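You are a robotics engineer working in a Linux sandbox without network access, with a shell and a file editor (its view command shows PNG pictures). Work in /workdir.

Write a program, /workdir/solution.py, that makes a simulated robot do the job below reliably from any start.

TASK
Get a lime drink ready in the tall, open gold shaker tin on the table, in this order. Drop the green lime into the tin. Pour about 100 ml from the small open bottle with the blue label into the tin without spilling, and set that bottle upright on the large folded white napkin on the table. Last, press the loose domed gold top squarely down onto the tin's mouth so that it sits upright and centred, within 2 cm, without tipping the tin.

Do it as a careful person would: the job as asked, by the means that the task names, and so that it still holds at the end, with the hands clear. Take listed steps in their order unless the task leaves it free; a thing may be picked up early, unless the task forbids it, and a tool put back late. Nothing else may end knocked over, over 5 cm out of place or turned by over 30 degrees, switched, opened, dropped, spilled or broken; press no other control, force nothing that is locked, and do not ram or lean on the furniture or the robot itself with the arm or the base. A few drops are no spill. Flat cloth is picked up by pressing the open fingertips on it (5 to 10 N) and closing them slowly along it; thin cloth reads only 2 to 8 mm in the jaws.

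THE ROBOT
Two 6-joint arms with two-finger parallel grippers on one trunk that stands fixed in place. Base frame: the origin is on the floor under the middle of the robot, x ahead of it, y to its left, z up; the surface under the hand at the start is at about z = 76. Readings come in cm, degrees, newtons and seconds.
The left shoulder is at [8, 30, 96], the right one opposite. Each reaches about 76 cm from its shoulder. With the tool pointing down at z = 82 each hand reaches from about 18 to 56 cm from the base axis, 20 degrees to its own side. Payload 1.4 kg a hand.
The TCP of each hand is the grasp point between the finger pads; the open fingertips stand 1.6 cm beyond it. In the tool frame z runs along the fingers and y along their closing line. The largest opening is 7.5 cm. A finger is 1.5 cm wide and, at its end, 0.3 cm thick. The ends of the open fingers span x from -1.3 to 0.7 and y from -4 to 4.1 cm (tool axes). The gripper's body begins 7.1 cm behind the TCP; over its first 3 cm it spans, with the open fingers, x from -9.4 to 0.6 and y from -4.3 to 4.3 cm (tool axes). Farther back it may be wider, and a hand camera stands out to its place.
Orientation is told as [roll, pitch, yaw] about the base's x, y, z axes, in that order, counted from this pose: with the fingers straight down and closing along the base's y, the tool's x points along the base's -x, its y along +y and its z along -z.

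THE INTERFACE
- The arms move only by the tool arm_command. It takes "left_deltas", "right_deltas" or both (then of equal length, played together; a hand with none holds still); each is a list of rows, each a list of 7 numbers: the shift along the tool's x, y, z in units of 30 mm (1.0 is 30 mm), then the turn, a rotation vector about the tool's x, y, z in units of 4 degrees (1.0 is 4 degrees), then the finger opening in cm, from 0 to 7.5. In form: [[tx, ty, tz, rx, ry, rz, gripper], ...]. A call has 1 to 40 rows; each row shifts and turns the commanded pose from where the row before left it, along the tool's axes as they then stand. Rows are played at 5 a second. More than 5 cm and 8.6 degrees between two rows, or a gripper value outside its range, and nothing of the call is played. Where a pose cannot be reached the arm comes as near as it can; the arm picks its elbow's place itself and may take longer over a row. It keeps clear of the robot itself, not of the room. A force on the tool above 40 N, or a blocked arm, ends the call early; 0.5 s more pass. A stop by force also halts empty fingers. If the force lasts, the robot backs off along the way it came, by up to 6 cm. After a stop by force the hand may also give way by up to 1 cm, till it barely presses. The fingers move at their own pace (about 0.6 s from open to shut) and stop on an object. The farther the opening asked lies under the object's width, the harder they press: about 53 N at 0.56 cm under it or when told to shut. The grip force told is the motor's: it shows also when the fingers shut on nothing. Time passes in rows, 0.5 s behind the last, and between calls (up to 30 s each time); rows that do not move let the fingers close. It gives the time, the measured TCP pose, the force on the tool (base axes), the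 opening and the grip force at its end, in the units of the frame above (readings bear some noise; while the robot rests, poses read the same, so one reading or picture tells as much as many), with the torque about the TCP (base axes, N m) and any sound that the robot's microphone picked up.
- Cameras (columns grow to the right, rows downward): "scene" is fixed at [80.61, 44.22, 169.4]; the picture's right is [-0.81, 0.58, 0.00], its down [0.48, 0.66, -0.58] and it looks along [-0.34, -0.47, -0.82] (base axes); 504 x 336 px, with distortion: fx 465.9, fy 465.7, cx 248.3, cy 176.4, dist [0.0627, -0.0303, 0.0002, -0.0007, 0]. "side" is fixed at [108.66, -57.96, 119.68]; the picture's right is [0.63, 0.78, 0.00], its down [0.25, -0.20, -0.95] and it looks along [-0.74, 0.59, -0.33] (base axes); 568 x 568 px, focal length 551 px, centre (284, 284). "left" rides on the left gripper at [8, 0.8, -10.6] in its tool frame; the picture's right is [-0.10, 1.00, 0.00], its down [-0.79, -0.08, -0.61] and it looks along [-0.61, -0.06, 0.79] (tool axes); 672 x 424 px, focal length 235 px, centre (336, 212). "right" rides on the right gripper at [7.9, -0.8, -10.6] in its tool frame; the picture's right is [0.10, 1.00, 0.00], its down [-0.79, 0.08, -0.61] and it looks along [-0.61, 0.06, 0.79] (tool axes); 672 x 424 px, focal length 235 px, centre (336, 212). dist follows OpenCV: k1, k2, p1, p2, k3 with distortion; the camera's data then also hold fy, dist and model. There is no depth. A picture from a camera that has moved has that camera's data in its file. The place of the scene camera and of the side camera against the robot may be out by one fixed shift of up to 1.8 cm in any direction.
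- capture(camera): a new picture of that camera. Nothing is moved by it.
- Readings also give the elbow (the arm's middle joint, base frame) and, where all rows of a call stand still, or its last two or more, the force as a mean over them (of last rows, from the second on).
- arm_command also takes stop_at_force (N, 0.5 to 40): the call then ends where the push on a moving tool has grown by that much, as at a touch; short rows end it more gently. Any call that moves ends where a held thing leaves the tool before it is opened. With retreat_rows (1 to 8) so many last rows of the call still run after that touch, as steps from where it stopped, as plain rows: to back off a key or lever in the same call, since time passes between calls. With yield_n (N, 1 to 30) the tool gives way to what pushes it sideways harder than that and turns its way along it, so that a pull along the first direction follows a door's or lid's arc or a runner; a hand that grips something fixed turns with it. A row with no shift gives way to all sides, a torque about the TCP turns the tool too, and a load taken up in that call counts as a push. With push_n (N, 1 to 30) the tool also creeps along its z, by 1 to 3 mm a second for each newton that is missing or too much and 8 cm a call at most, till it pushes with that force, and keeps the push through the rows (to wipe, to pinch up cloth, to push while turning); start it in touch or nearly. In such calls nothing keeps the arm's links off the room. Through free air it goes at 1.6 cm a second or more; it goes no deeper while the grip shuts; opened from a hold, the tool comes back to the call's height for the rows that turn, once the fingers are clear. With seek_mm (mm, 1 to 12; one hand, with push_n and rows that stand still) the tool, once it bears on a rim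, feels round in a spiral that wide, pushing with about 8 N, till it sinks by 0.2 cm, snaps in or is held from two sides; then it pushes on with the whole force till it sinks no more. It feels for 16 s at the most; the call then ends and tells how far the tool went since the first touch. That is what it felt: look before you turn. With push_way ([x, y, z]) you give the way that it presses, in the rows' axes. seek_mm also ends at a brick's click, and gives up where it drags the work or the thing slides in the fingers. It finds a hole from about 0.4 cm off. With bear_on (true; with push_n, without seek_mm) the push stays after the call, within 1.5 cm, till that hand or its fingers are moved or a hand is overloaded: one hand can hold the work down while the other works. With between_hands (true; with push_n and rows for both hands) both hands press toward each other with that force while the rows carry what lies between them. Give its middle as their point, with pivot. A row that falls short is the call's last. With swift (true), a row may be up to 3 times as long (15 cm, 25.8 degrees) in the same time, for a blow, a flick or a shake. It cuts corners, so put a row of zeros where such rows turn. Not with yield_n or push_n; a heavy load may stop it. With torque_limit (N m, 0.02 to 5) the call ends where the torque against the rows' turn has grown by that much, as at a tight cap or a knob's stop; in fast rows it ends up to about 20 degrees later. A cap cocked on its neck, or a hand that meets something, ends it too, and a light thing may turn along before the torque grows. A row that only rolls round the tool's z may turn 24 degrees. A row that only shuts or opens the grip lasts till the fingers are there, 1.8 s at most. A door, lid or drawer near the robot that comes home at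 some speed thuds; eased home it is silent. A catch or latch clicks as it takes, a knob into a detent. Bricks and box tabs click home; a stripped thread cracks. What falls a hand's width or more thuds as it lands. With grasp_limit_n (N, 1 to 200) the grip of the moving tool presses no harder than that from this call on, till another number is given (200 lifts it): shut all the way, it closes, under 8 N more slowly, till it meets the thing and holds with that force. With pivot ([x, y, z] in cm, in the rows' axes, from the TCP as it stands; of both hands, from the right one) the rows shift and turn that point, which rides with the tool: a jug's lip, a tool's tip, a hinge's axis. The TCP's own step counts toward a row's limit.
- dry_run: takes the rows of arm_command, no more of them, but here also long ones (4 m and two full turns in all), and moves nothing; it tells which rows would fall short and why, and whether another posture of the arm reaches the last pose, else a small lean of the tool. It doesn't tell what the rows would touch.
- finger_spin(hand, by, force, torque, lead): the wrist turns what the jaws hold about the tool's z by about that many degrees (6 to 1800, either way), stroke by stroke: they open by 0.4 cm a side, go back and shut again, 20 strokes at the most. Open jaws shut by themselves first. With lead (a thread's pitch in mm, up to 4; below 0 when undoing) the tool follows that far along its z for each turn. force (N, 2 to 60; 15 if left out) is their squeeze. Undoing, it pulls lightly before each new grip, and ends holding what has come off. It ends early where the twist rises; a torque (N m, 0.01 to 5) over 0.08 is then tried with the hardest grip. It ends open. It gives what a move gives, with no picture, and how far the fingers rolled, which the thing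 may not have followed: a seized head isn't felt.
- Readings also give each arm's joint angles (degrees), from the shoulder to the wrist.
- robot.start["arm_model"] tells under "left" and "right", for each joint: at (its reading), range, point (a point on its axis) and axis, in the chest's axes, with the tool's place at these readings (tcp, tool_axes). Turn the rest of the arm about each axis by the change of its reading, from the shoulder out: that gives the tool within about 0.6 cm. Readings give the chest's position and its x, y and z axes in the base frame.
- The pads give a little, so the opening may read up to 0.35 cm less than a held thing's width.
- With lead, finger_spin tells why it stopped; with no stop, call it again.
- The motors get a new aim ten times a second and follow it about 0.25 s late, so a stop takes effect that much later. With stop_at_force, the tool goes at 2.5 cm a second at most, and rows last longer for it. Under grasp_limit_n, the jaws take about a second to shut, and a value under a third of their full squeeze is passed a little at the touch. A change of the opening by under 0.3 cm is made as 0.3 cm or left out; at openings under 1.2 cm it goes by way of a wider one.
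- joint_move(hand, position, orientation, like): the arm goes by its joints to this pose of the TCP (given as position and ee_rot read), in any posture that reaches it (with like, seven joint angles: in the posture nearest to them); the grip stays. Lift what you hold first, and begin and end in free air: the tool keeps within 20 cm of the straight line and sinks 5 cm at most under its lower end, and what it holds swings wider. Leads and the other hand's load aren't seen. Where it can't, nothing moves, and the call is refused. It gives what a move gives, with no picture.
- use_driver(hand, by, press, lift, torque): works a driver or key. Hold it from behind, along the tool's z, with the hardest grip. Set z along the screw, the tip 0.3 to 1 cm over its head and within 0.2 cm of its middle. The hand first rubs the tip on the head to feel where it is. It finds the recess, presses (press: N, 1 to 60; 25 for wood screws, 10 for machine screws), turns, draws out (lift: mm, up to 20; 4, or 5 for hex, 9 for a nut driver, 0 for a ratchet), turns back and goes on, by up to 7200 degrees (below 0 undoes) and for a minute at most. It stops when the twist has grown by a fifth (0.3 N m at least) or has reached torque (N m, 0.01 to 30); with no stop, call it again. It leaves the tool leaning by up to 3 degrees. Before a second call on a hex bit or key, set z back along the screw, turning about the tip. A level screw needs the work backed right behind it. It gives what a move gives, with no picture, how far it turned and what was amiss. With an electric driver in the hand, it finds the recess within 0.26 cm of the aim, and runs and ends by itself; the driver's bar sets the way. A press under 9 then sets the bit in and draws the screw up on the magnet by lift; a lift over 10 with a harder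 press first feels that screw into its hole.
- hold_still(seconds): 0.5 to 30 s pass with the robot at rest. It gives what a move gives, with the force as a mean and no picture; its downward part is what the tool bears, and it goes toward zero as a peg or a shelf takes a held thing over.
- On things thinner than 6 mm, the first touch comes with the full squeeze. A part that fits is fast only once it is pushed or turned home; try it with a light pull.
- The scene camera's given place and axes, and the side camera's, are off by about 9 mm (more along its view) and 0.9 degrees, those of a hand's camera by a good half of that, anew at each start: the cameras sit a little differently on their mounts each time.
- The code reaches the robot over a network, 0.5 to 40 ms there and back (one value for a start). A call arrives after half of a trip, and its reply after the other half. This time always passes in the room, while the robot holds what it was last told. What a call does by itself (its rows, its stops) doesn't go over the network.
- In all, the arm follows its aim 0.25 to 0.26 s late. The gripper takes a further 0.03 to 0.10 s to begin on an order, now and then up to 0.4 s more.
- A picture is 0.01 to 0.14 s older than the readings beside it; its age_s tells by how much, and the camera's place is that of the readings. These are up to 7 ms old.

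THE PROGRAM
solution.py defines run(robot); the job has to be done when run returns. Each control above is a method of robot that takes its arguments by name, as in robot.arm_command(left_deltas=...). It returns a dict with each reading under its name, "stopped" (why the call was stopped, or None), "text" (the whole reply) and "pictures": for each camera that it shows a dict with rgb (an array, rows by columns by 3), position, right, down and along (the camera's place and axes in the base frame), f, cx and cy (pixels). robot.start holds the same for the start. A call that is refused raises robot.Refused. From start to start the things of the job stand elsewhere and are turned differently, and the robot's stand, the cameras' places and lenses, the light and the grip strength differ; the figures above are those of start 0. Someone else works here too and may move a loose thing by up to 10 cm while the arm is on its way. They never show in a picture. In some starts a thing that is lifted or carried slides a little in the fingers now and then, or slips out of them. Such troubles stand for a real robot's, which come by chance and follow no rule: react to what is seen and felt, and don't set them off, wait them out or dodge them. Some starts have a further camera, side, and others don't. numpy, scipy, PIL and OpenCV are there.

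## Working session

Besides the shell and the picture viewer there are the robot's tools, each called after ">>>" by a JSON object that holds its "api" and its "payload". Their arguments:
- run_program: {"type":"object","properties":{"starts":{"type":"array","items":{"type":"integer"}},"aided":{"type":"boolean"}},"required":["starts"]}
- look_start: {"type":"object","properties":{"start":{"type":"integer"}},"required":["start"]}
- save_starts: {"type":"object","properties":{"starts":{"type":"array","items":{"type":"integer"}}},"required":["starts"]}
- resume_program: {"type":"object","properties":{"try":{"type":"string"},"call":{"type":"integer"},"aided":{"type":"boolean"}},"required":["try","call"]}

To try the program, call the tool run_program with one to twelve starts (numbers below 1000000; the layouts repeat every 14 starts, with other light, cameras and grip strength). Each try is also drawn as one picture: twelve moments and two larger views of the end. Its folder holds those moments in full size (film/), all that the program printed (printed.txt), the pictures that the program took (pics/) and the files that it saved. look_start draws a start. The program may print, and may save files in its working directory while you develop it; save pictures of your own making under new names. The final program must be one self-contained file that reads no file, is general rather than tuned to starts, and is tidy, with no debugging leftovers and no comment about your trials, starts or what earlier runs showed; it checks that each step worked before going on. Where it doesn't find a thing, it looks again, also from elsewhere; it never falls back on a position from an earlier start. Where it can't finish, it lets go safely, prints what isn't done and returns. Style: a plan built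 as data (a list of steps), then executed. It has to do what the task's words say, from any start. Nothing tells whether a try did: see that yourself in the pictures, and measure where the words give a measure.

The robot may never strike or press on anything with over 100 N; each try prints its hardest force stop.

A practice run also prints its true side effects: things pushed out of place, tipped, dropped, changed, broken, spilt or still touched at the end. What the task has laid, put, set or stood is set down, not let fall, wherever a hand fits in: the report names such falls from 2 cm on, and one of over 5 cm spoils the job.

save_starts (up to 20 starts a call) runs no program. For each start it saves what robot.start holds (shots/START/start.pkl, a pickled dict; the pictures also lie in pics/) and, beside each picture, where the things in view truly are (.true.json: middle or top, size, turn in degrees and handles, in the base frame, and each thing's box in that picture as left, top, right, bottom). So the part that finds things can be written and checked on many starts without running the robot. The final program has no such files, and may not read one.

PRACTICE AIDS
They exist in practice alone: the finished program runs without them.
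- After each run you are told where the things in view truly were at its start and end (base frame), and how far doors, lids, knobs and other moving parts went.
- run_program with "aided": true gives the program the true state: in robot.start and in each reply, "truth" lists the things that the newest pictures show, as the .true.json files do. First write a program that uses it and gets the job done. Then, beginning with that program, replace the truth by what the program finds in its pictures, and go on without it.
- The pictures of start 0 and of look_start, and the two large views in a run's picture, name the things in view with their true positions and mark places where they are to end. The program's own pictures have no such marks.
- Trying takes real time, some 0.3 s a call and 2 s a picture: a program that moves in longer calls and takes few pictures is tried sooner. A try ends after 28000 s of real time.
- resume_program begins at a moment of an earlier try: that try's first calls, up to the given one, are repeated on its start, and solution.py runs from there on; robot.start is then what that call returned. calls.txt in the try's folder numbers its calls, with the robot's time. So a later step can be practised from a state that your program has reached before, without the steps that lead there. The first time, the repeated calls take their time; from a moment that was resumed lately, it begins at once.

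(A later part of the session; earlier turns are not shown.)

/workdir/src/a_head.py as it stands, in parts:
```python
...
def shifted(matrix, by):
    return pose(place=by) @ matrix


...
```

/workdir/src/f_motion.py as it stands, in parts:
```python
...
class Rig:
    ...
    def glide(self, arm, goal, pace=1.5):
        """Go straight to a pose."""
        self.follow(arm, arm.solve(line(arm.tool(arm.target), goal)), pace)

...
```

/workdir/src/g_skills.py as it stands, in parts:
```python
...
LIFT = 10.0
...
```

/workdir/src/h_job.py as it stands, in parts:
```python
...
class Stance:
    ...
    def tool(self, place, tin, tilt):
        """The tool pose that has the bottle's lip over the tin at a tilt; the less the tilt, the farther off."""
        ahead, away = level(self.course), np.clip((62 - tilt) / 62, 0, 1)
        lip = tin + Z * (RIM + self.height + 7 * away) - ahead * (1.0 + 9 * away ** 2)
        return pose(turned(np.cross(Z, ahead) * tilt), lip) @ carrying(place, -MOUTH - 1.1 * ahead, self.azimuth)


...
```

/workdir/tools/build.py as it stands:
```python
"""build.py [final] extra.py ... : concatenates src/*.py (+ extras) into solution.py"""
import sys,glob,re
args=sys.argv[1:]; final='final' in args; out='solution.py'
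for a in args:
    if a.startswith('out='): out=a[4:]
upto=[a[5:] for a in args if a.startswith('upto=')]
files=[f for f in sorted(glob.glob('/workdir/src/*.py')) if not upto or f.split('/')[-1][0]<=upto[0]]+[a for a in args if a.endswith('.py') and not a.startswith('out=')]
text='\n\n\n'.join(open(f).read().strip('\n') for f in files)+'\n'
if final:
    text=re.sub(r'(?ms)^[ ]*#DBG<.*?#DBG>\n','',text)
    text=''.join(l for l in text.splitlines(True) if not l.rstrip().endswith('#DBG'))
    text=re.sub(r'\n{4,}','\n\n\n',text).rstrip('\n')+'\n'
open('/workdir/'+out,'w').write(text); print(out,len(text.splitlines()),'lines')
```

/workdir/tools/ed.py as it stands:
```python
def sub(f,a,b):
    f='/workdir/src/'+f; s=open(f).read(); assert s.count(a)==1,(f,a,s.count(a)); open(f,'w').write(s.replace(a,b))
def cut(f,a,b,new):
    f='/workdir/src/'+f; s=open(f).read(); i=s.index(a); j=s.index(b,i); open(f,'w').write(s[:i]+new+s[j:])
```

```bash
cd /workdir && cat src/g_skills.py
```

```text
# ---------------------------------------------------------------------------------------------- handling

@dataclass(frozen=True)
class Grasp:
    point: tuple            # on the thing
    dips: tuple             # how far below the horizon the fingers may point, the best first
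    widths: tuple           # the least and greatest opening that mean that it is well gripped
    force: float
    weight: float           # N, roughly
    turns: tuple = ()       # for each dip, the fingers' heading against the thing's, unless any will do


GRASPS = {
    "lime": Grasp((0, 0, 2.5), (70, 80, 60, 50, 42), (3.8, 6.2), 18, 0.6),
    "bottle": Grasp((0, 0, 8.4), (20,), (4.7, 5.8), 200, 3.0),
    "top": Grasp((0, 0, 7.6), (60, 50, 40, 32, 25), (3.9, 4.9), 200, 0.7),
    "fallen top": Grasp((3.3, 0, 2.6), (110, 102, 94, 80, 70, 63, 80, 68, 55, 45, 38), (3.9, 4.9), 200, 0.7,
                        turns=(0,) * 6 + (180,) * 5),
}
LIFT = 10.0
# Where the right camera goes, what it looks at and how it is rolled; the left one mirrors it.
LOOKOUTS = [((30, -38, 110), (58, -8, 78), 30), ((24, -16, 108), (62, -12, 78), -30),
            ((34, -18, 112), (66, -14, 78), 30), ((24, -40, 104), (44, -16, 78), 0),
            ((20, -12, 108), (42, -22, 78), 0), ((38, -42, 104), (58, -14, 78), 0)]
JUST_GRIPPED = (0.7, 1.2, 0.7, 0.3, 0.08, 0.3)
LOAD_DOUBT = np.r_[0.05, 0.1, 0.1, 0.25, 0.1, 0.1, np.zeros(12)]        # per newton that a hand takes up


def headings(arm, spot, most=80, step=10):
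    """Headings from which a hand might come at a spot."""
    return heading(spot - arm.foot) + np.arange(-most, most + 1, step)


def carrying(place, spot, azimuth):
    """The tool pose that has a held thing upright on a spot, with the fingers pointing along a heading."""
    inverse = np.linalg.inv(place)
    return pose(turned(Z * (azimuth + 90 - heading(inverse[:3, 1]))), spot) @ inverse


def ways_out(tool):
    """Directions in which open fingers can leave what they are round, or come to it: backward and upward."""
    dip = heading([tool[:3, 2] @ level(heading(tool[:3, 1]) - 90), -tool[2, 2]])
    return [-tool[:3, :3] @ turned(Y * angle) @ Z for angle in (-13, 65 - dip)]


class Hands:
    """Finding, taking and setting down things."""

    def __init__(self, robot):
        self.rig = Rig(robot)
        self.scene = Scene(self.rig)
        self.arms, self.things = list(self.rig.arms.values()), self.rig.things
        self.wanted = ["tin", "top", "lime", "bottle", "napkin"]        # the things that should be in sight
        self.sightings = Counter()          # how many pictures have shown each
        self.view = None                    # the last picture
        self.taken_from = {}                # for each arm: where its load stood, and its joint values over there
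        self.front = np.inf                 # the least x at which a thing has been seen to stand

    def spot(self, kind):
        return self.things[kind].pose()[:3, 3].copy()

    def known(self, kind):
        return kind in self.things and not self.things[kind].lost

    def standing(self, kind):
        return self.known(kind) and not self.things[kind].holder

    def nearest(self, kind):
        """The arms, the one nearer to a thing first."""
        return sorted(self.arms, key=lambda arm: np.linalg.norm(self.spot(kind) - arm.foot))

    def look(self, arm):
        self.view, seen = self.scene.look(arm, self.wanted)
        self.sightings.update(seen)
        return seen

    def parked(self):
        return all(np.abs(arm.target - arm.home).max() < 1 for arm in self.arms)

    def park(self, arm):
        if not arm.held:
            self.rig.travel(arm, arm.home)
            if np.abs(arm.joints - arm.target).max() > 1.3:
                self.rig.restate(arm)

    def unfold(self):
        """Straight up from the start pose, for nothing is known yet of what stands near."""
        for arm in self.arms:
            self.rig.glide(arm, shifted(arm.tool(), Z * max(100 - arm.tool()[2, 3], 0)), pace=4)
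            self.rig.follow(arm, joint_line(arm.target, arm.home))

    def survey(self, kinds, least=0, enough=all):
        """Look over the table from one place after another, and at least so many, till enough things are found."""
        for number, lookout in enumerate([None] + LOOKOUTS):
            for arm in [arm for arm in self.arms if not arm.held]:
                if number >= least and enough(map(self.known, kinds)):
                    return
                joints = arm.home
                if lookout:
                    eye, spot = np.array(lookout[:2]) * [1, arm.inward, 1]
                    joints = arm.solve(arm.looking(eye, spot, lookout[2] * arm.inward))
                self.park(self.rig.other(arm))
                if self.rig.route(arm, joints) is not None:
                    self.rig.travel(arm, joints)
                    self.look(arm)
                    self.park(arm)
        if not enough(map(self.known, kinds)):
            raise Trouble(f"the {' and the '.join(kind for kind in kinds if not self.known(kind))} cannot be found")

    def viewpoints(self, arm, kind, elevations=(40, 30, 50), distance=27.0, azimuth=None):
        """Joint values from which an arm's camera sees a thing freely, the best first."""
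        height = SHAPES[kind].height
        middle = moved(self.things[kind].pose(), Z * height / 2)
        azimuth = (heading(middle - arm.foot) if azimuth is None else azimuth) + 20 * np.sin(2.2 * self.rig.setbacks)
        other = self.rig.other(arm)
        in_the_way, radii = arm_balls(other, other.joints, bare=other.held is self.things[kind])
        tools, costs = [], []
        for course, (rank, elevation), more in itertools.product(headings(arm, middle, 70), enumerate(elevations), (0, 6, 12)):
            eye = middle - aimed(course, elevation)[:, 2] * (distance + more)
            marks = middle + np.outer((-1, 1, 0, 0), np.cross(Z, level(course)) * 3) + np.outer((0, 0, -0.4, 0.5), Z * height)
            sights = np.linspace(eye, marks, 16)
            blocked = (self.rig.gap(sights, (kind, "table")) < 0) | (
                np.linalg.norm(sights[:, :, None] - in_the_way, axis=-1) < radii).any(-1)
            tools.append([arm.looking(eye, middle)])
            costs.append(1.5 * blocked.any(0).sum() + 0.3 * rank + 0.1 * more
                         + 0.03 * abs((course - azimuth + 180) % 360 - 180))
        scores = self.rig.rate(arm, tools, room=3) - costs
        return [arm.solve(tools[k][0]) for k in np.argsort(-scores) if np.isfinite(scores[k])]

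    def inspect(self, arm, kind, **how):
        """Go and look at a thing, if need be from a second place; tells whether it was seen."""
        tried = []
        for joints in self.viewpoints(arm, kind, **how)[:25]:
            if len(tried) < 2 and all(np.abs(joints - other).max() > 25 for other in tried):
                if self.rig.route(arm, joints) is not None:
                    tried.append(joints)
                    self.rig.travel(arm, joints)
                    if kind in self.look(arm):
                        return True
        return False

    def locate(self, kind, arm, **how):
        """Make sure where a thing is now, if possible with this arm's camera."""
        self.survey([kind])
        self.park(self.rig.other(arm))
        if not self.inspect(arm, kind, **how) and kind not in self.look(self.rig.other(arm)):
            self.things[kind].lost = True
            self.survey([kind])

    def confirm(self, kind, arm, expected, must_see=True):
        """Raise unless a thing that an arm is coming to is still where it was expected.

        Once that has failed for want of a view time and again, it is enough that it is not seen elsewhere.
        """
        watcher = self.rig.other(arm)
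        seen = kind in self.look(arm) + self.look(watcher)
        if not seen:
            seen = self.inspect(watcher, kind)
            self.park(watcher)
        if np.linalg.norm(self.spot(kind) - expected) > 1.2:
            raise Trouble(f"the {kind} is no longer where it was")
        if must_see and not seen and self.rig.setbacks < 3:
            raise Trouble(f"the {kind} cannot be seen")

    def grasp_pose(self, kind, turn):
        return pose(turn, moved(self.things[kind].place, GRASPS[kind].point))

    def grasp_turns(self, arm, kind, rank):
        """The tool axes with which a thing might be gripped at one of its dips."""
        grasp = GRASPS[kind]
        if not grasp.turns:
            return [aimed(azimuth, grasp.dips[rank]) for azimuth in headings(arm, self.spot(kind), 100, 5)]
        axis = (self.things[kind].place @ LYING)[:3, 2]
        return [turned(axis * lean) @ aimed(heading(axis) + grasp.turns[rank] + skew, grasp.dips[rank])
                for skew in (0, -8, 8) for lean in (0, -13, 13)]

    def choose_grasp(self, kind, onward):
        """The arm, tool axes and way out for a grasp; onward rates what the arm could then do with the thing."""
        options, place = [], self.things[kind].place
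        for arm, rank in itertools.product(self.arms, range(len(GRASPS[kind].dips))):
            grasps = [self.grasp_pose(kind, turn) for turn in self.grasp_turns(arm, kind, rank)]
            choices = [(grasp, way, 0.3 * number) for grasp in grasps for number, way in enumerate(ways_out(grasp))]
            series = [[shifted(grasp, way * distance) for distance in (8, 6, 4, 2, 0)]
                      + [shifted(grasp, Z * height) for height in (3, 6, LIFT)] for grasp, way, _ in choices]
            scores = self.rig.rate(arm, series, (kind, "table", "arm"), FULL_OPENING) - 0.15 * rank
            scores -= [cost + 3 * abs(grasp[2, 1]) + bool(SHAPES[kind].twist) * (grasp[:3, 1] @ place[:3, 0]) ** 2
                       for grasp, _, cost in choices]
            if np.isfinite(scores.max()):
                grasp, way, _ = choices[scores.argmax()]
                ease = max(onward(arm, np.linalg.inv(grasp) @ place), -30)
                options.append((scores.max() + ease, arm, grasp[:3, :3], way))
        if not options:
            raise Trouble(f"the {kind} cannot be gripped where it stands")
        return max(options, key=lambda option: option[0])[1:]

    def reach_for(self, kind, onward):
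        """Bring the open fingers round a thing in short moves, looking after each; gives the arm."""
        self.survey([kind])
        looked = []
        while True:
            arm, turn, way = self.choose_grasp(kind, onward)
            if arm in looked:
                break
            self.locate(kind, arm, azimuth=heading(turn[:, 1]) - 90)
            looked.append(arm)
        DEBUG.say("grasp", kind, arm.hand, round(heading(turn[:, 1]) - 90), round(np.degrees(np.arcsin(-turn[2, 2]))), way)  #DBG
        self.park(self.rig.other(arm))
        expected = self.spot(kind)

        def short_of_it(distance):
            return shifted(self.grasp_pose(kind, turn), way * distance)

        far, near = np.isfinite(self.rig.rate(arm, [[short_of_it(12)], [short_of_it(10)]], ("table",)))
        distances = ([12, 8] if far and near else [10 if near else 8]) + [4.5, 2, 0]
        self.rig.travel(arm, arm.solve(short_of_it(distances[0])))
        for distance in distances:
            self.rig.glide(arm, short_of_it(distance))
            if distance == 0:
                self.rig.settle(arm)
            self.scene.loosen(kind, [0, 0, 0, 0.1, 0.1, 0])
            self.confirm(kind, arm, expected)
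            if not np.isfinite(self.rig.rate(arm, [line(arm.tool(), short_of_it(0))], (kind, "table"), room=0)[0]):
                raise Trouble(f"something is in the way to the {kind}")
        return arm

    def grip(self, arm, kind):
        grasp = GRASPS[kind]
        self.rig.set_grip(arm, 0.0, grasp.force)
        if not grasp.widths[0] < arm.opening < grasp.widths[1]:
            self.things[kind].lost = True
            raise Trouble(f"the fingers did not close on the {kind}")

    def count_as_held(self, arm, kind, place):
        """Note what an arm holds, and how: the pads centre it and set its axis square to their closing line."""
        grasp = GRASPS[kind]
        middle, axis = moved(place, grasp.point), place[:3, 2]
        DEBUG.say("gripped", kind, arm.opening, "off centre", middle, "square", np.degrees(axis[1]).round(2))  #DBG
        place = nudge(np.r_[np.degrees(np.cross(axis, -Y * axis[1])), -Y * middle[1]], middle) @ place
        self.scene.put(kind, place, arm, np.add(JUST_GRIPPED, [0, 0, SHAPES[kind].twist, 0, 0, 0]))
        arm.width, arm.slipped = arm.opening, False
        arm.load, arm.load_point = -Z * grasp.weight, moved(place, Z * 0.4 * SHAPES[kind].height)

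    def hold(self, kind, onward):
        """The arm that holds a thing, which is picked up if need be."""
        if kind in self.things and self.things[kind].holder:
            return self.things[kind].holder
        arm = self.reach_for(kind, onward)
        self.taken_from[arm] = self.spot(kind), arm.solve(shifted(arm.tool(), Z * LIFT))
        self.grip(arm, kind)
        self.count_as_held(arm, kind, np.linalg.inv(arm.tool()) @ self.things[kind].place)
        self.scene.loosen(arm.hand, LOAD_DOUBT * GRASPS[kind].weight)
        self.rig.glide(arm, shifted(arm.tool(arm.target), Z * LIFT), pace=0.4)
        self.look(arm)
        return arm

    def best_placing(self, arm, place, spots, ignore=()):
        """The ease, spot and heading with which an arm can best put down what it holds so; early spots are better."""
        options = [(number, azimuth, way) for number, spot in enumerate(spots)
                   for azimuth in headings(arm, spot, 70, 5) for way in (0, 1)]
        tools = [carrying(place, spots[number], azimuth) for number, azimuth, _ in options]
        series = [[shifted(tool, Z * height) for height in (6, 3, 0)]
                  + [shifted(tool, ways_out(tool)[way] * distance) for distance in (2, 4, 8)]
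                  for tool, (_, _, way) in zip(tools, options)]
        scores = self.rig.rate(arm, series, ignore + ("load", "arm"), FULL_OPENING)
        scores -= [0.4 * number + 0.3 * way for number, _, way in options]
        number, azimuth, _ = options[scores.argmax()]
        return scores.max(), spots[number], azimuth

    def open_hand(self, arm):
        if arm.grip < FULL_OPENING:
            self.rig.set_grip(arm, min(arm.opening + 0.6, FULL_OPENING))
            self.rig.set_grip(arm, FULL_OPENING)

    def withdraw(self, arm):
        """Open the fingers and draw them back from what they are round."""
        self.open_hand(arm)
        tool = arm.tool(arm.target)
        near = tuple(kind for kind in self.things if np.linalg.norm((tool[:3, 3] - self.spot(kind))[:2]) < 6.5
                     and tool[2, 3] < self.spot(kind)[2] + SHAPES[kind].height + 3)
        if near:
            series = [[shifted(tool, way * distance * share) for share in (0.25, 0.5, 1)]
                      for distance in (8, 4) for way in ways_out(tool) + [Z]]
            scores = self.rig.rate(arm, series, near + ("table",), room=0) - [0, 0.3, 1, 5, 5, 5]
            if np.isfinite(scores.max()):
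                self.rig.glide(arm, series[scores.argmax()][-1])

    def let_go(self, arm, height):
        """Hand the weight over to what the thing stands on, which is so high, and open the fingers."""
        kind = arm.held.kind
        arm.load = np.zeros(3)
        self.rig.relax(arm)
        DEBUG.say("let go", kind, self.spot(kind), round(lean_of(arm.held.pose()), 1), DEBUG.truth(self, kind))  #DBG
        standing = pose(turned(Z * heading(arm.held.pose()[:3, 0])), (*self.spot(kind)[:2], height))
        self.scene.put(kind, standing, doubt=(0.3, 0.3, 0.3 + 2 * SHAPES[kind].twist, 0.6, 0.6, 0.2))
        self.scene.loosen(arm.hand, LOAD_DOUBT * GRASPS[kind].weight)
        self.open_hand(arm)

    def set_down(self, arm, spot, azimuth, check=lambda: None):
        """Stand what an arm holds upright on a spot; check is called on the way down."""
        def above(height):
            return carrying(arm.held.place, spot + Z * height, azimuth)

        self.rig.travel(arm, arm.solve(above(6)))
        check()
        self.rig.glide(arm, above(2))
        self.rig.settle(arm, 0.25)
        check()
        self.rig.glide(arm, above(0.5), pace=0.4)
        self.rig.lower(arm, 3)
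        self.let_go(arm, spot[2])
        self.withdraw(arm)

    def free_spots(self, *first):
        """Those of these spots that are free, and then roomy ones that are sure to be on the table."""
        def room(spot):
            return min(np.linalg.norm((spot - thing.place[:3, 3])[:2]) - 6 * (kind == "napkin")
                       for kind, thing in self.things.items() if not thing.holder)

        grid = np.array(list(itertools.product(self.front + np.arange(3, 16, 3), range(-24, 25, 4), [TABLE_Z])))
        spots = [*first, *sorted(grid, key=lambda spot: 0.25 * abs(spot[1]) - min(room(spot), 17))]
        return [spot for spot in spots if room(spot) > 9]

    def put_aside(self, arm, *first):
        """Stand what an arm holds on a free spot, if possible on one of these."""
        self.park(self.rig.other(arm))
        ease, spot, azimuth = self.best_placing(arm, arm.held.place, self.free_spots(*first)[:10])
        if not np.isfinite(ease):
            raise Trouble(f"there is no room to put the {arm.held.kind} down")
        self.set_down(arm, spot, azimuth)

    def need_reach(self, arm, ease, goal):
        """Where an arm cannot take what it holds to its goal, put it down to be gripped anew."""
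        if not np.isfinite(ease):
            self.put_aside(arm)
            raise Trouble(f"the {goal} is out of the {arm.hand} arm's reach")

    def abandon(self, arm):
        """Put a thing back where it came from, by feel, unless it has fallen; it must then be looked for."""
        thing, (spot, above) = arm.held, self.taken_from[arm]
        with suppress(Trouble):
            self.rig.wait(1)
            if arm.opening > 1.5:
                if np.linalg.norm((self.spot(thing.kind) - spot)[:2]) > 2:
                    lowest = Z * (GRASPS[thing.kind].point[2] - SHAPES[thing.kind].height)
                    thing.place = thing.place @ pose(place=lowest)
                    self.rig.travel(arm, above)
                self.rig.lower(arm, (arm.tool() - arm.tool(above))[2, 3] + LIFT + 2)
        self.let_go(arm, TABLE_Z)
        self.things[thing.kind].lost = True

    def stand_by(self, arm):
        """Hold a thing over where it came from, or every other time higher and straight ahead, to free the view."""
        joints = self.taken_from[arm][1]
        if self.rig.setbacks % 2:
            joints = arm.solve(shifted(arm.tool(np.r_[0, joints[1:]]), Z * 6))
        self.rig.travel(arm, joints)

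    def recover(self):
        """Deal with what has slipped, and bring the hands back out of the way."""
        for arm in self.arms * 2:
            with suppress(Trouble):
                if arm.held and arm.slipped:
                    self.abandon(arm)
                if arm.held:
                    self.stand_by(arm)
                elif self.things:
                    self.withdraw(arm)
                    self.park(arm)

    def give_up(self):
        """Put back whatever is held, and bring the hands clear."""
        for arm in self.arms:
            with suppress(Trouble):
                if arm.held:
                    self.put_aside(arm, self.taken_from[arm][0])
            with suppress(Trouble):
                if arm.held:
                    self.abandon(arm)
        self.recover()
```

```bash
cd /workdir && cat src/h_job.py
```

```text
# ---------------------------------------------------------------------------------------------- the job

PORTION = 100.0             # ml
NAPKIN_THICKNESS = 0.5
RIM = SHAPES["tin"].height
PLUG, PLUG_RADIUS = 0.9, 4.0        # of the part of the top that goes into the tin
SLANT = 8                   # at which it is put in
PRESS = 8.0                 # N
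MOUTH = Z * SHAPES["bottle"].height
DRY_TILT = 56               # not even a full bottle runs at this tilt


@dataclass(frozen=True)
class Stance:
    """How the bottle is held to pour."""
    azimuth: float          # the fingers' heading while it is upright
    course: float           # the heading toward which it is tilted
    height: float           # of its lip over the tin's rim

    def tool(self, place, tin, tilt):
        """The tool pose that has the bottle's lip over the tin at a tilt; the less the tilt, the farther off."""
        ahead, away = level(self.course), np.clip((62 - tilt) / 62, 0, 1)
        lip = tin + Z * (RIM + self.height + 7 * away) - ahead * (1.0 + 9 * away ** 2)
        return pose(turned(np.cross(Z, ahead) * tilt), lip) @ carrying(place, -MOUTH - 1.1 * ahead, self.azimuth)


class Bartender(Hands):
    """The steps of the job: for each, what is done, how the outcome is looked at, and when it counts as done."""

    def __init__(self, robot):
        super().__init__(robot)
        self.surfaces = []          # what the pictures show of the soda's level before the pour
        self.full = None            # ml in the bottle before the pour
        self.poured = 0.0
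        self.shortfall = 0.0        # by how many ml a first pour was seen to fall short
        self.thudded = self.pressed = False
        self.top_views = 0          # from how many sides the top was last seen on the tin

    def find_things(self):
        self.survey(self.wanted, least=3)
        self.front = min(self.spot(kind)[0] for kind in self.wanted)

    def things_found(self):
        return np.isfinite(self.front)

    def find_tin(self, arm):
        """Where the tin is now, as seen by the hand that is free."""
        self.locate("tin", self.rig.other(arm))
        self.park(self.rig.other(arm))
        return self.spot("tin")

    # The lime

    def lime_over_tin(self, place, turn, height):
        middle = moved(place, Z * SHAPES["lime"].height / 2)
        return pose(turn, self.spot("tin") + Z * (RIM + 2.2 + height) - turn @ middle)

    def choose_drop(self, arm, place):
        """The ease and the tool's axes with which an arm best holds the lime over the tin's mouth."""
        turns = [aimed(azimuth, dip) for dip in (65, 55, 45, 35, 25) for azimuth in headings(arm, self.spot("tin"), 60)]
        series = [[self.lime_over_tin(place, turn, height) for height in (6, 0.8)] for turn in turns]
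        scores = self.rig.rate(arm, series, ("load", "arm", "lime"), 6.5) - 0.5 * np.array(turns)[:, 2, 2]
        return scores.max(), turns[scores.argmax()]

    def drop_lime(self):
        arm = self.hold("lime", lambda arm, place: self.choose_drop(arm, place)[0])
        tin = self.find_tin(arm)
        ease, turn = self.choose_drop(arm, arm.held.place)
        self.need_reach(arm, ease, "tin")
        self.rig.travel(arm, arm.solve(self.lime_over_tin(arm.held.place, turn, 6)))
        self.confirm("tin", arm, tin)
        self.rig.glide(arm, self.lime_over_tin(arm.held.place, turn, 0))
        self.rig.settle(arm, 0.25)
        self.confirm("tin", arm, tin)
        thuds = self.rig.thuds
        self.scene.forget("lime")
        self.rig.set_grip(arm, min(arm.opening + 1.8, FULL_OPENING))
        self.rig.glide(arm, shifted(arm.tool(arm.target), Z * 6))
        self.thudded = self.rig.thuds > thuds
        self.rig.set_grip(arm, FULL_OPENING)
        self.park(arm)

    def look_for_lime(self):
        """The lime was heard to land and must not be on the table; if it was not heard, look harder."""
        with suppress(Trouble):
            for arm in self.arms:
                self.look(arm)
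            if not self.thudded:
                self.survey(["lime"])
        if self.lime_in_tin():
            self.wanted.remove("lime")

    def lime_in_tin(self):
        return "lime" not in self.things

    # The soda

    def read_level(self):
        self.survey(["bottle"])
        for arm, side in itertools.product(self.nearest("bottle"), (-35, 0, 35)):
            if len(self.surfaces) < 3 * (self.rig.setbacks + 1):
                self.park(self.rig.other(arm))
                if self.inspect(arm, "bottle", azimuth=heading(self.spot("bottle") - arm.foot) + side):
                    self.surfaces.append(surface_evidence(self.view, self.things["bottle"].place))
        if not self.surfaces:
            self.things["bottle"].lost = True
            raise Trouble("the bottle cannot be seen")
        self.full = amount_shown(np.mean(self.surfaces, 0), 5.5, 11.6, 0.45 - 0.1 * self.rig.setbacks)
        DEBUG.say("LEVEL", self.full, np.mean(self.surfaces, 0)[HEIGHTS > 5.5].max(), [(amount_shown(s, 5.5, 11.6, -9).round(), s[HEIGHTS > 5.5].max().round(2)) for s in self.surfaces])  #DBG

    def level_known(self):
        return self.full is not None

    def choose_stance(self, arm, place):
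        """The ease and the stance with which an arm pours best.

        Rolling square to the fingers is preferred: the bottle can then slide in them without a change of its tilt.
        """
        tin = self.spot("tin")
        options = list(itertools.product(headings(arm, tin, 60), (90, -90, 78, -78), (6, 7, 8)))
        stances = [Stance(azimuth, azimuth + across, height) for azimuth, across, height in options]
        series = [[stance.tool(place, tin, tilt) for tilt in (0, 20, 40, 60, 78, 96)] for stance in stances]
        scores = self.rig.rate(arm, series, ("load", "arm", "bottle"), 5.4)
        scores -= [0.2 * (90 - abs(across)) + 1.1 * (height - 6) for _, across, height in options]
        return scores.max(), stances[scores.argmax()]

    def choose_napkin_spot(self, arm, place):
        middle = self.spot("napkin") + Z * NAPKIN_THICKNESS
        spots = [middle - level(heading(middle - arm.foot)) * short for short in (1.5, 2.5, 3.5, 4.5)]
        return self.best_placing(arm, place, spots, ("bottle",))

    def hold_bottle(self):
        def onward(arm, place):
            placing = self.choose_napkin_spot(arm, place)[0]
            return placing if self.portion_poured() else self.choose_stance(arm, place)[0] + max(placing, -10)

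        return self.hold("bottle", onward)

    def pour(self):
        arm = self.hold_bottle()
        tin = self.find_tin(arm)
        ease, stance = self.choose_stance(arm, arm.held.place)
        self.need_reach(arm, ease, "tin")
        DEBUG.say("stance", stance, heading(tin - arm.foot))  #DBG

        def tilt_to(tilt, pace):
            tilts = np.linspace(lean_of(arm.tool(arm.target) @ arm.held.place), tilt, 40)
            self.rig.follow(arm, arm.solve(np.array([stance.tool(arm.held.place, tin, k) for k in tilts])), pace)

        self.rig.travel(arm, arm.solve(stance.tool(arm.held.place, tin, 0)))
        self.confirm("tin", arm, tin)
        try:
            tilt_to(DRY_TILT, pace=3)
            self.rig.settle(arm, 0.25)
            self.confirm("tin", arm, tin)
            tin, goal = self.spot("tin"), tilt_keeping(self.full - PORTION - self.shortfall)
            told = goal - 3
            for _ in range(8):      # the last degrees go by what the arm reads
                tilt_to(told, pace=0.55)
                self.rig.wait(2)
                DEBUG.say("  tilt", round(told, 2), round(lean_of(arm.held.pose()), 2))  #DBG
                missing = goal - lean_of(arm.held.pose())
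                if missing < 0.35:
                    break
                told += min(0.1 + 0.45 * missing, 2)
            self.rig.wait(3)
            self.poured = self.full - kept_at(lean_of(arm.held.pose())) - self.shortfall
            DEBUG.say("TILT", tilt_keeping(self.full - PORTION), lean_of(arm.held.pose()), self.poured, DEBUG.truth(self, "bottle"))  #DBG
        finally:
            tilt_to(0, pace=3)

    def look_at_rest(self):
        """Read what is left in the bottle against two backgrounds; where the label hides it, go by the tilt."""
        arm, evidence = self.things["bottle"].holder, []
        if not arm:
            return
        for rise in (0, 2.5):
            with suppress(Trouble):
                self.rig.travel(arm, arm.solve(shifted(arm.tool(arm.target), Z * rise)))
            self.rig.wait(1)
            self.look(arm)
            evidence.append(waterline_evidence(self.view, arm.held.pose()))
        oddness = np.abs(VOLUMES - (self.full - self.poured)) / 80
        left = amount_shown(np.min(evidence, 0) - oddness, LABEL[0] + 0.3, LABEL[1] - 1.1, 0.4)
        DEBUG.say("REST", self.poured, left and self.full - left, (np.min(evidence, 0) - oddness)[(HEIGHTS > 2.6) & (HEIGHTS < 6.3)].max())  #DBG
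        if left is not None and not self.shortfall:
            expected, self.poured = self.poured, self.full - left
            if not self.portion_poured():
                self.shortfall = 0.7 * (expected - self.poured)
        print(f"About {self.poured:.0f} of {self.full:.0f} ml have been poured.")

    def portion_poured(self):
        return self.poured > 0.84 * PORTION

    def stand_bottle(self):
        arm = self.hold_bottle()
        watcher, napkin = self.rig.other(arm), self.spot("napkin")
        self.park(watcher)
        ease, spot, azimuth = self.choose_napkin_spot(arm, arm.held.place)
        self.need_reach(arm, ease, "napkin")
        self.set_down(arm, spot, azimuth, lambda: self.confirm("napkin", arm, napkin, must_see=False))

    def look_at_bottle(self):
        arm = self.nearest("napkin")[0]
        self.locate("bottle", arm)
        if "napkin" not in self.look(arm):
            self.locate("napkin", arm)

    def bottle_on_napkin(self):
        offset = moved(np.linalg.inv(self.things["napkin"].place), self.spot("bottle"))
        return self.standing("bottle") and np.abs(offset[:2]).max() < 5.6

    # The top

    def seat(self):
        return self.spot("tin") + Z * (RIM - PLUG)

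    def expect_top_seated(self):
        self.scene.put("top", pose(place=self.seat()), doubt=(3, 3, 0.3, 0.3, 0.3, 0.3))

    def find_top(self):
        """A top that has got lost may stand or lie; the shape that more pictures bear out counts."""
        self.wanted = [kind for kind in self.wanted if kind not in TOPS] + list(TOPS)
        self.sightings.clear()
        self.survey(TOPS, least=3, enough=any)
        wrong = min(TOPS, key=lambda kind: self.sightings[kind])
        DEBUG.say("find top", self.sightings)  #DBG
        self.wanted.remove(wrong)
        self.scene.forget(wrong)

    def take_fallen_top(self):
        """Pick the top up by its cap so that it can be turned upright, or else lay it down so that it can be."""
        def onward(arm, place):
            return self.best_placing(arm, place @ LYING, [self.seat()], TOPS)[0]

        arm = self.hold("fallen top", onward)
        place, grasp = arm.held.place, GRASPS["fallen top"]
        if not np.isfinite(onward(arm, place)):
            options = list(itertools.product(self.free_spots(), range(0, 360, 15)))
            regrip = place @ pose(aimed(0, grasp.dips[1]), grasp.point)
            series = [[shifted(tool, Z * height) for tool in (laying, laying @ regrip) for height in (0, 8)]
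                      for laying in (carrying(place, *option) for option in options)]
            self.set_down(arm, *options[self.rig.rate(arm, series, ("load", "arm", "table"), FULL_OPENING).argmax()])
            raise Trouble("the top lay the wrong way round")
        self.scene.forget("fallen top")
        self.wanted[self.wanted.index("fallen top")] = "top"
        self.count_as_held(arm, "top", place @ LYING)

    def hooking(self, place, azimuth, side, inside, height):
        """The tool pose that has the top aslant, its lowest edge so far inside the tin's wall and over its rim."""
        low = side * level(azimuth)
        edge = self.spot("tin") + Z * (RIM + height) + low * (PLUG_RADIUS - inside)
        return pose(turned(np.cross(Z, low) * SLANT), edge) @ carrying(place, -low * PLUG_RADIUS, azimuth)

    def hook_top(self):
        """Put the top in and leave the open fingers round it; gives the arm.

        It fits too closely to go in square, so one edge goes in first, up to the wall, and the rest follows.
        """
        arm = self.hold("top", lambda arm, place: self.best_placing(arm, place, [self.seat()], ("top",))[0])
        tin, place = self.find_tin(arm), arm.held.place
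        ease, _, azimuth = self.best_placing(arm, place, [self.seat()])
        self.need_reach(arm, ease, "tin")
        side = max((-1, 1), key=lambda side: self.rig.rate(
            arm, [[self.hooking(place, azimuth, side, 0, height) for height in (3, 0)]], ("load",))[0] - 0.2 * side)
        self.rig.travel(arm, arm.solve(carrying(place, self.seat() + Z * 6, azimuth)))
        self.confirm("tin", arm, tin)
        self.inspect(self.rig.other(arm), "top", elevations=(20, 10), distance=32)
        for inside, height in ((0.5, 2.8), (0.5, 1.0), (0.5, -0.5), (-0.15, -0.5)):
            self.rig.glide(arm, self.hooking(arm.held.place, azimuth, side, inside, height), 1.5 if height > 0 else 0.3)
            self.rig.settle(arm, 0.12)
            if height > 0:
                self.confirm("tin", arm, tin)
            DEBUG.say("top over tin", side, self.spot("top") - self.seat(), lean_of(arm.held.pose()), DEBUG.truth(self, "top"), DEBUG.truth(self, "tin"))  #DBG
        self.scene.loosen("tin", (0, 0, 0, 0.1, 0.1, 0))
        upright = carrying(arm.held.place, self.seat(), azimuth)
        self.expect_top_seated()
        self.open_hand(arm)
        self.rig.relax(arm)
        self.rig.glide(arm, upright, pace=0.5)
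        self.rig.settle(arm)
        return arm

    def press_top(self):
        if any(thing.on_tin() for thing in self.things.values()):
            self.look_at_top()
            if self.top_on():
                return
        self.pressed = False
        if not self.known("top") and not any(arm.held for arm in self.arms):
            self.find_top()
        if "fallen top" in self.things:
            self.take_fallen_top()
        arm = self.reach_for("top", lambda arm, place: 0) if self.top_seated() else self.hook_top()
        self.confirm("top", arm, self.seat())
        DEBUG.say("top loose", self.spot("top") - self.seat(), lean_of(self.things["top"].place), DEBUG.truth(self, "top"))  #DBG
        if not self.top_seated():
            raise Trouble("the top has caught on the rim")
        self.grip(arm, "top")
        self.rig.press(arm, self.seat(), PRESS)
        DEBUG.say("top pressed", DEBUG.truth(self, "top"), DEBUG.truth(self, "tin"))  #DBG
        self.pressed = True
        self.withdraw(arm)

    def look_at_top(self):
        """Fit the top anew, from where it should sit; one view does not show a lean along its line of sight."""
        self.expect_top_seated()
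        self.top_views = 0
        for arm in self.nearest("tin"):
            self.park(self.rig.other(arm))
            self.top_views += self.inspect(arm, "top")
        self.things["top"].lost = not self.top_views
        DEBUG.say("SEATED", self.top_views, self.spot("top") - self.seat(), lean_of(self.things["top"].place), DEBUG.truth(self, "top"), DEBUG.truth(self, "tin"))  #DBG

    def top_seated(self):
        if not self.standing("top"):
            return False
        offset = self.spot("top") - self.seat()
        return lean_of(self.things["top"].place) < 4 and np.linalg.norm(offset) < 0.9 and offset[2] < 0.3

    def top_on(self):
        return self.pressed and self.top_views == 2 and self.top_seated()

    def clear_hands(self):
        for arm in self.arms:
            self.park(arm)


@dataclass(frozen=True)
class Step:
    goal: str
    act: Callable
    done: Callable
    look: Callable = None


TRIES = 6
PLAN = [
    Step("raise the hands", Bartender.unfold, Bartender.parked),
    Step("find the things", Bartender.find_things, Bartender.things_found),
    Step("drop the lime into the tin", Bartender.drop_lime, Bartender.lime_in_tin, Bartender.look_for_lime),
    Step("read the soda's level", Bartender.read_level, Bartender.level_known),
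    Step("pour 100 ml into the tin", Bartender.pour, Bartender.portion_poured, Bartender.look_at_rest),
    Step("stand the bottle on the napkin", Bartender.stand_bottle, Bartender.bottle_on_napkin, Bartender.look_at_bottle),
    Step("press the top onto the tin", Bartender.press_top, Bartender.top_on, Bartender.look_at_top),
    Step("bring the hands clear", Bartender.clear_hands, Bartender.parked),
]


def carry_out(step, job):
    """Try a step till it is seen to have worked; tells whether it has."""
    for setbacks in range(TRIES):
        job.rig.setbacks = setbacks
        try:
            if not step.done(job):
                step.act(job)
            if step.look:
                step.look(job)
            if step.done(job):
                return True
            raise Trouble("it did not work out")
        except (Trouble, np.linalg.LinAlgError, job.rig.robot.Refused) as trouble:
            print(f"Could not yet {step.goal}: {trouble}.")
            DEBUG.say("TROUBLE", step.goal, trouble)  #DBG
            job.recover()
    return False


def run(robot):
    job = Bartender(robot)
    DEBUG.begin(job)  #DBG
    for number, step in enumerate(PLAN):
        if not carry_out(step, job):
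            job.give_up()
            print("Not done:", "; ".join(left.goal for left in PLAN[number:]) + ".")
            DEBUG.end()  #DBG
            return
    print("The drink is ready.")
    DEBUG.end()  #DBG
```

```bash
cd /workdir && python3 - <<'E'
import sys; sys.path.insert(0,'tools')
from ed import *
sub('g_skills.py',"self.rig.glide(arm, shifted(arm.tool(arm.target), Z * LIFT), pace=0.4)","self.rig.glide(arm, shifted(arm.tool(arm.target), Z * LIFT))")
E
grep -n "Z \* LIFT" src/g_skills.py; python3 tools/build.py dev/dbg.py; cat src/a_head.py src/f_motion.py
```

```text
248:        self.taken_from[arm] = self.spot(kind), arm.solve(shifted(arm.tool(), Z * LIFT))
252:        self.rig.glide(arm, shifted(arm.tool(arm.target), Z * LIFT))
solution.py 1889 lines
"""Get a lime drink ready: lime into the tin, 100 ml of soda after it, bottle onto the napkin, top onto the tin.

Things are found by fitting their known shapes to the pictures.  The same fits correct the arms' joint
offsets and the cameras' mounts, so that every move is planned in true coordinates.  The soda's level is
read from the pictures, and the bottle is tilted to the angle at which it keeps just 100 ml less.
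Lengths are in cm, angles in degrees unless noted, poses are 4 x 4 matrices.
"""
import itertools
from collections import Counter
from collections.abc import Callable
from contextlib import suppress
from dataclasses import dataclass
from functools import lru_cache

import cv2
import numpy as np
from scipy.linalg import block_diag
from scipy.ndimage import uniform_filter1d
from scipy.spatial.distance import cdist
from scipy.spatial.transform import Rotation
import pickle, time  #DBG

TABLE_Z = 76.0
X, Y, Z = np.eye(3)


class Trouble(Exception):
    """A step did not work; it may be tried again."""


# ---------------------------------------------------------------------------------------------- geometry

def pose(turn=None, place=(0, 0, 0)):
    matrix = np.eye(4)
    if turn is not None:
        matrix[:3, :3] = turn
    matrix[:3, 3] = place
    return matrix


def turned(vector):
    """Rotation matrix of a rotation vector in degrees."""
    return cv2.Rodrigues(np.radians(np.asarray(vector, float)))[0]


def turn_of(matrix):
    """Rotation vector in degrees of a rotation matrix or a pose."""
    return Rotation.from_matrix(matrix[..., :3, :3]).as_rotvec(degrees=True)


def nudge(change, about=np.zeros(3)):
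    """The motion that turns by change[:3] about a point and then shifts by change[3:]."""
    turn = turned(change[:3])
    return pose(turn, about - turn @ about + change[3:])


def change_between(start, end):
    """The turn and shift, in the axes of one pose, that lead to another."""
    step = np.linalg.inv(start) @ end
    return np.r_[turn_of(step), step[:3, 3]]


def turning(axes, about, frame):
    """How a frame turns and shifts, in its own axes, per degree about each of these axes."""
    return np.c_[axes @ frame[:3, :3], np.radians(np.cross(axes, frame[:3, 3] - about)) @ frame[:3, :3]]


def nudging(pivot, frame):
    """How a frame turns and shifts, in its own axes, per unit of a nudge in the axes of another."""
    axes = pivot[:3, :3].T
    return np.vstack([turning(axes, pivot[:3, 3], frame), np.c_[np.zeros((3, 3)), axes @ frame[:3, :3]]])


def moved(matrix, points):
    return np.asarray(points) @ matrix[:3, :3].T + matrix[:3, 3]


def shifted(matrix, by):
    return pose(place=by) @ matrix


def unit(vectors):
    return vectors / (np.linalg.norm(vectors, axis=-1, keepdims=True) + 1e-12)


def heading(vector):
    return np.degrees(np.arctan2(vector[1], vector[0]))


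def level(azimuth):
    """The level unit vector with this heading."""
    return turned(Z * azimuth) @ X


def lean_of(matrix):
    """Angle between a thing's axis and the vertical."""
    return np.degrees(np.arccos(np.clip(matrix[2, 2], -1, 1)))


def aimed(azimuth, dip, roll=0.0):
    """Tool axes with the fingers pointing along a heading and so far below the horizon."""
    return turned(Z * azimuth) @ turned(Y * (90 + dip)) @ turned(Z * roll)


def line(start, end, spacing=1.5):
    """Poses on the straight way from one pose to another, without the first."""
    turn = turn_of(start[:3, :3].T @ end[:3, :3])
    shift = end[:3, 3] - start[:3, 3]
    count = int(max(np.linalg.norm(shift) / spacing, np.linalg.norm(turn) / (3 * spacing))) + 1
    return np.array([pose(start[:3, :3] @ turned(turn * k), start[:3, 3] + shift * k)
                     for k in np.arange(1, count + 1) / count])


# ---------------------------------------------------------------------------------------------- moving

BENCH_FRONT, BENCH_TOP = 15.0, 90.0         # the beam that the arms stand on
FAR_SIDE = 71.0                             # beyond it may stand tall things that are not kept track of
MOST_LEAD = 4.0                             # a command much farther ahead of the tool counts as a blocked arm
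# The margins that a route should keep, and how fast they should grow per cm from its ends.
MARGINS, GROWTH = np.array([4.0, 14.0, 0.0]), np.array([0.15, 0.35, 0.0])


def joint_line(start, end):
    return np.linspace(start, end, int(np.abs(end - start).max() / 3) + 2)


class Rig:
    """Moves the arms along paths of joint values, clear of the things that are known."""

    def __init__(self, robot):
        self.robot = robot
        self.arms = {hand: Arm(hand, robot.start) for hand in ("left", "right")}
        self.things = {}
        self.thuds = 0
        self.setbacks = 0                   # how often the present step has gone wrong
        self.chance = np.random.default_rng(0)
        self.note(robot.start)

    def note(self, reading):
        self.reading = reading
        self.thuds += "thud" in reading.get("text", "")
        for hand, arm in self.arms.items():
            arm.joints = arm.inverse(read_pose(reading, hand))
            arm.opening = reading[hand + "_grip_width"]

    def other(self, arm):
        return self.arms["left" if arm.hand == "right" else "right"]

    def gap(self, points, ignore=()):
        """How far points are from the bench, the table and the things that stand on it."""
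        gaps = [np.maximum(points[..., 0] - BENCH_FRONT, points[..., 2] - BENCH_TOP)]
        if "table" not in ignore:
            gaps.append(points[..., 2] - TABLE_Z)
        for kind, thing in self.things.items():
            if kind not in ignore and not thing.holder:
                offset = points - thing.place[:3, 3]
                for radius, height in SHAPES[kind].drums:
                    beside, above = np.hypot(offset[..., 0], offset[..., 1]) - radius, offset[..., 2] - height
                    gaps.append(np.hypot(beside.clip(0), above.clip(0)) + np.maximum(beside, above).clip(None, 0))
        return np.min(gaps, 0)

    def margins(self, arm, joints, ignore=(), opening=None):
        """For each set of joint values: an arm's gap to all else, its height over the table, its way to the far side.

        Besides kinds of things, ignore may name the table, the arm's load, and the other arm, which is then
        taken to be parked.
        """
        middles, radii = arm_balls(arm, joints, opening, bare="load" in ignore)
        other = self.other(arm)
        other_middles, other_radii = arm_balls(other, other.home if "arm" in ignore else other.joints)
        apart = (cdist(middles.reshape(-1, 3), other_middles) - other_radii - 1.5).min(-1).reshape(middles.shape[:-1])
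        hand = np.s_[..., :-LINK_BALLS]
        apart[hand] = np.minimum(apart, arm.from_upper_arm(joints, middles) - 5.2)[hand]
        margins = np.stack([np.minimum(self.gap(middles, ignore), apart), middles[..., 2] - TABLE_Z,
                            FAR_SIDE - middles[..., 0]], -1)
        return np.nan_to_num((margins - radii[:, None]).min(-2), nan=-99.0)

    def rate(self, arm, tools, ignore=(), opening=None, room=0.6):
        """How easily an arm passes through each of several series of poses; minus infinity if it cannot.

        After setbacks chance has a say, so that other ways get tried.
        """
        joints = arm.solve(np.asarray(tools))
        slack, (gap, _, short) = arm.slack(joints).min(-1), self.margins(arm, joints, ignore, opening).min(-2).T
        reach_left = (arm.upper + arm.fore) * (1 - np.cos(np.radians(joints[..., 2] - arm.crook) / 2)).min(-1)
        ease = (np.minimum(gap, 3) + 0.1 * np.minimum(slack, 3 * reach_left).clip(None, 15) + 0.15 * np.minimum(short, 0)
                - 0.01 * np.abs(joints[..., 4]).mean(-1) + 0.25 * self.setbacks * self.chance.random(len(joints)))
        return np.where((slack > 2.5) & (gap > room), ease, -np.inf)

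    def rows(self, arm, path, pace):
        """Rows that lead an arm along a path, softly at both ends; pace is the longest row in cm."""
        path = np.vstack([arm.target, path])
        tools = arm.chain(path)[0]
        turns = np.linalg.norm(turn_of(np.swapaxes(tools[:-1, :3, :3], 1, 2) @ tools[1:, :3, :3]), axis=1)
        shifts = np.linalg.norm(np.diff(tools[:, :3, 3], axis=0), axis=1)
        way = np.r_[0, np.cumsum(np.maximum(shifts, turns / 1.8) + 1e-6)]
        time = np.linspace(0, 1, int(1.5 * way[-1] / pace) + 3)[1:]
        share = time ** 2 * (3 - 2 * time)
        targets = np.stack([np.interp(share * way[-1], way, column) for column in path.T], 1)
        lag = arm.inverse(arm.command) - (arm.target + arm.trim - arm.sag(arm.target))
        rows = []
        for command in arm.chain(targets + arm.trim - arm.sag(targets) + np.outer(1 - share, lag))[0]:
            step = np.linalg.inv(arm.command) @ command
            count = int(max(np.linalg.norm(step[:3, 3]) / 4.8, np.linalg.norm(turn_of(step)) / 8.4)) + 1
            part = turn_of(step) / count
            rows += [[*(turned(-k * part) @ step[:3, 3] / count / 3), *(part / 4), arm.grip] for k in range(count)]
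            arm.command = command
        arm.target = path[-1]
        return rows

    def send(self, arm, rows, **options):
        for first in range(0, len(rows), 40):
            deltas = {arm.hand + "_deltas": np.array(rows[first:first + 40]).tolist()}
            try:
                self.note(self.robot.arm_command(**deltas, **options))
                stopped = self.reading["stopped"]
            except self.robot.Refused as refusal:
                stopped = str(refusal)
            if stopped:
                arm.command = arm.chain(arm.joints)[0]
                arm.target, arm.trim = arm.joints, np.zeros(6)
                arm.slipped |= "left the tool" in stopped
                raise Trouble(stopped)

    def wait(self, seconds):
        self.note(self.robot.hold_still(seconds=seconds))

    def follow(self, arm, path, pace=4.0):
        """Go along a path of joint values and come to rest."""
        if arm.slack(np.asarray(path)).min() < min(0, arm.slack(arm.target)) - 1:
            raise Trouble(f"the {arm.hand} arm cannot reach that far")
        self.send(arm, self.rows(arm, path, pace) + [[0] * 6 + [arm.grip]])
        DEBUG.move(self, arm, path)  #DBG
        if arm.held and not arm.slipped and arm.opening < arm.width - 0.7:
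            arm.slipped = True
            raise Trouble(f"the {arm.held.kind} has slipped in the fingers")
        if np.abs(arm.joints - arm.target).max() > 6:
            self.relax(arm)
            raise Trouble(f"the {arm.hand} arm is held up")

    def relax(self, arm):
        """Stop straining toward the target and stay where the arm has got to."""
        arm.target, arm.trim = arm.joints, np.zeros(6)
        self.send(arm, self.rows(arm, [arm.target], 1.0))

    def restate(self, arm):
        """Tell the motors their pose outright: rows that fell short have not added up to it."""
        turn = Rotation.from_matrix(arm.command[:3, :3] @ aimed(0, 90).T).as_euler("xyz", degrees=True)
        with suppress(self.robot.Refused):
            self.note(self.robot.joint_move(hand=arm.hand, position=arm.command[:3, 3].tolist(), orientation=turn.tolist(),
                                            like=list(self.reading[arm.hand + "_joint angles"])))
        DEBUG.say("LAG restated", arm.joints - arm.target)  #DBG

    def glide(self, arm, goal, pace=1.5):
        """Go straight to a pose."""
        self.follow(arm, arm.solve(line(arm.tool(arm.target), goal)), pace)

    def settle(self, arm, within=0.15):
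        """Work off what friction and sag have left of the way to the target."""
        for _ in range(4):
            miss = np.linalg.inv(arm.tool()) @ arm.tool(arm.target)
            if np.linalg.norm(miss[:3, 3]) < within and np.linalg.norm(turn_of(miss)) < 5 * within:
                break
            arm.trim = arm.trim + 0.8 * (arm.target - arm.joints)
            self.follow(arm, [arm.target])

    def lower(self, arm, most):
        """Go down in short steps till the hand stays behind, which means that its load stands on something."""
        for _ in range(int(most / 0.5)):
            DEBUG.say("   lower", (arm.tool() - arm.tool(arm.target))[:3, 3])  #DBG
            if (arm.tool() - arm.tool(arm.target))[2, 3] > 0.7:
                return
            self.glide(arm, shifted(arm.tool(arm.target), -0.5 * Z))

    def press(self, arm, point, force):
        """Press straight down at a point for a moment, by leading the soft joints as far as they give way."""
        arm.load, arm.load_point = Z * force, moved(np.linalg.inv(arm.tool()), point)
        lead = np.linalg.norm((arm.tool(arm.target - arm.sag(arm.target)) - arm.tool(arm.target))[:3, 3])
        with suppress(Trouble):
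            for share in (0.5, 1.0, 0.0):
                arm.load = Z * force * share * min(1, MOST_LEAD / lead)
                self.follow(arm, [arm.target])
                DEBUG.say("top pressed", arm.load, lead, self.reading[arm.hand + "_ft_force"])  #DBG
        arm.load = np.zeros(3)
        self.relax(arm)

    def set_grip(self, arm, opening, force=200):
        arm.grip = opening
        self.send(arm, [[0] * 6 + [opening]] * 6, grasp_limit_n=force)

    @staticmethod
    def stopovers(arm, joints, upright):
        """These joint values, and others above, inward or aside of them from which the way may be freer."""
        tool = arm.tool(joints)
        inward = unit((arm.foot - tool[:3, 3]) * [1, 1, 0])
        stops = arm.solve(np.array([
            nudge(np.r_[Z * swing, 0, 0, 0], arm.foot) @ shifted(tool, Z * up + inward * back)
            for up, back, swing in itertools.product((0, 6, 14), (0, 6, 15), (0, -14, 14))][1:]))
        if not upright:
            stops = np.vstack([stops, arm.home, np.r_[joints[0], arm.home[1:]], np.r_[joints[0], arm.home[1:3], joints[3:]]])
        return np.vstack([joints, stops[arm.slack(stops) > 1]])

    def route(self, arm, goal):
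        """The legs of a clear way to joint values, or None; the bottle is only turned about the vertical."""
        ends, upright = np.array([arm.target, goal]), arm.held is not None and arm.held.kind == "bottle"
        tips, at_ends = arm.tool(ends)[:, :3, 3], self.margins(arm, ends)
        if at_ends[1, 0] < 0.3 or arm.slack(goal) < 0:
            return None
        outs, ins = (self.stopovers(arm, end, upright) for end in ends)
        stops, last = np.vstack([outs, ins]), len(outs)

        @lru_cache(None)
        def leg(one, other, care):
            start, end = stops[one], stops[other]
            path = arm.solve(line(arm.tool(start), arm.tool(end))) if upright else joint_line(start, end)
            if arm.slack(path).min() < min(0, arm.slack(arm.target)) - 0.5:
                return None
            away = cdist(arm.tool(path)[:, :3, 3], tips)[..., None]
            wanted = np.minimum(care * MARGINS, (at_ends - 0.3 + care * GROWTH * away).min(1))
            return path if (self.margins(arm, path) >= wanted).all() else None

        lengths = cdist(stops, stops)
        lengths += 15 * (lengths > 0)
        ways = sorted(itertools.product(range(last), range(last, len(stops))),
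                      key=lambda way: lengths[0, way[0]] + lengths[way] + lengths[way[1], last])
        for care, (out, back) in itertools.product((1, 0.4), ways):
            if all(leg(*pair, care) is not None for pair in ((0, out), (back, last), (out, back))):
                return [leg(*pair, care) for pair in ((0, out), (out, back), (back, last)) if lengths[pair] > 0]
        return None

    def travel(self, arm, goal):
        """Go to joint values by a clear way."""
        legs = self.route(arm, goal)
        if legs is None:
            raise Trouble(f"there is no clear way for the {arm.hand} arm")
        arm.trim = np.zeros(6)
        for path in legs:
            self.follow(arm, path, 2.5 if arm.held else 4.0)
```

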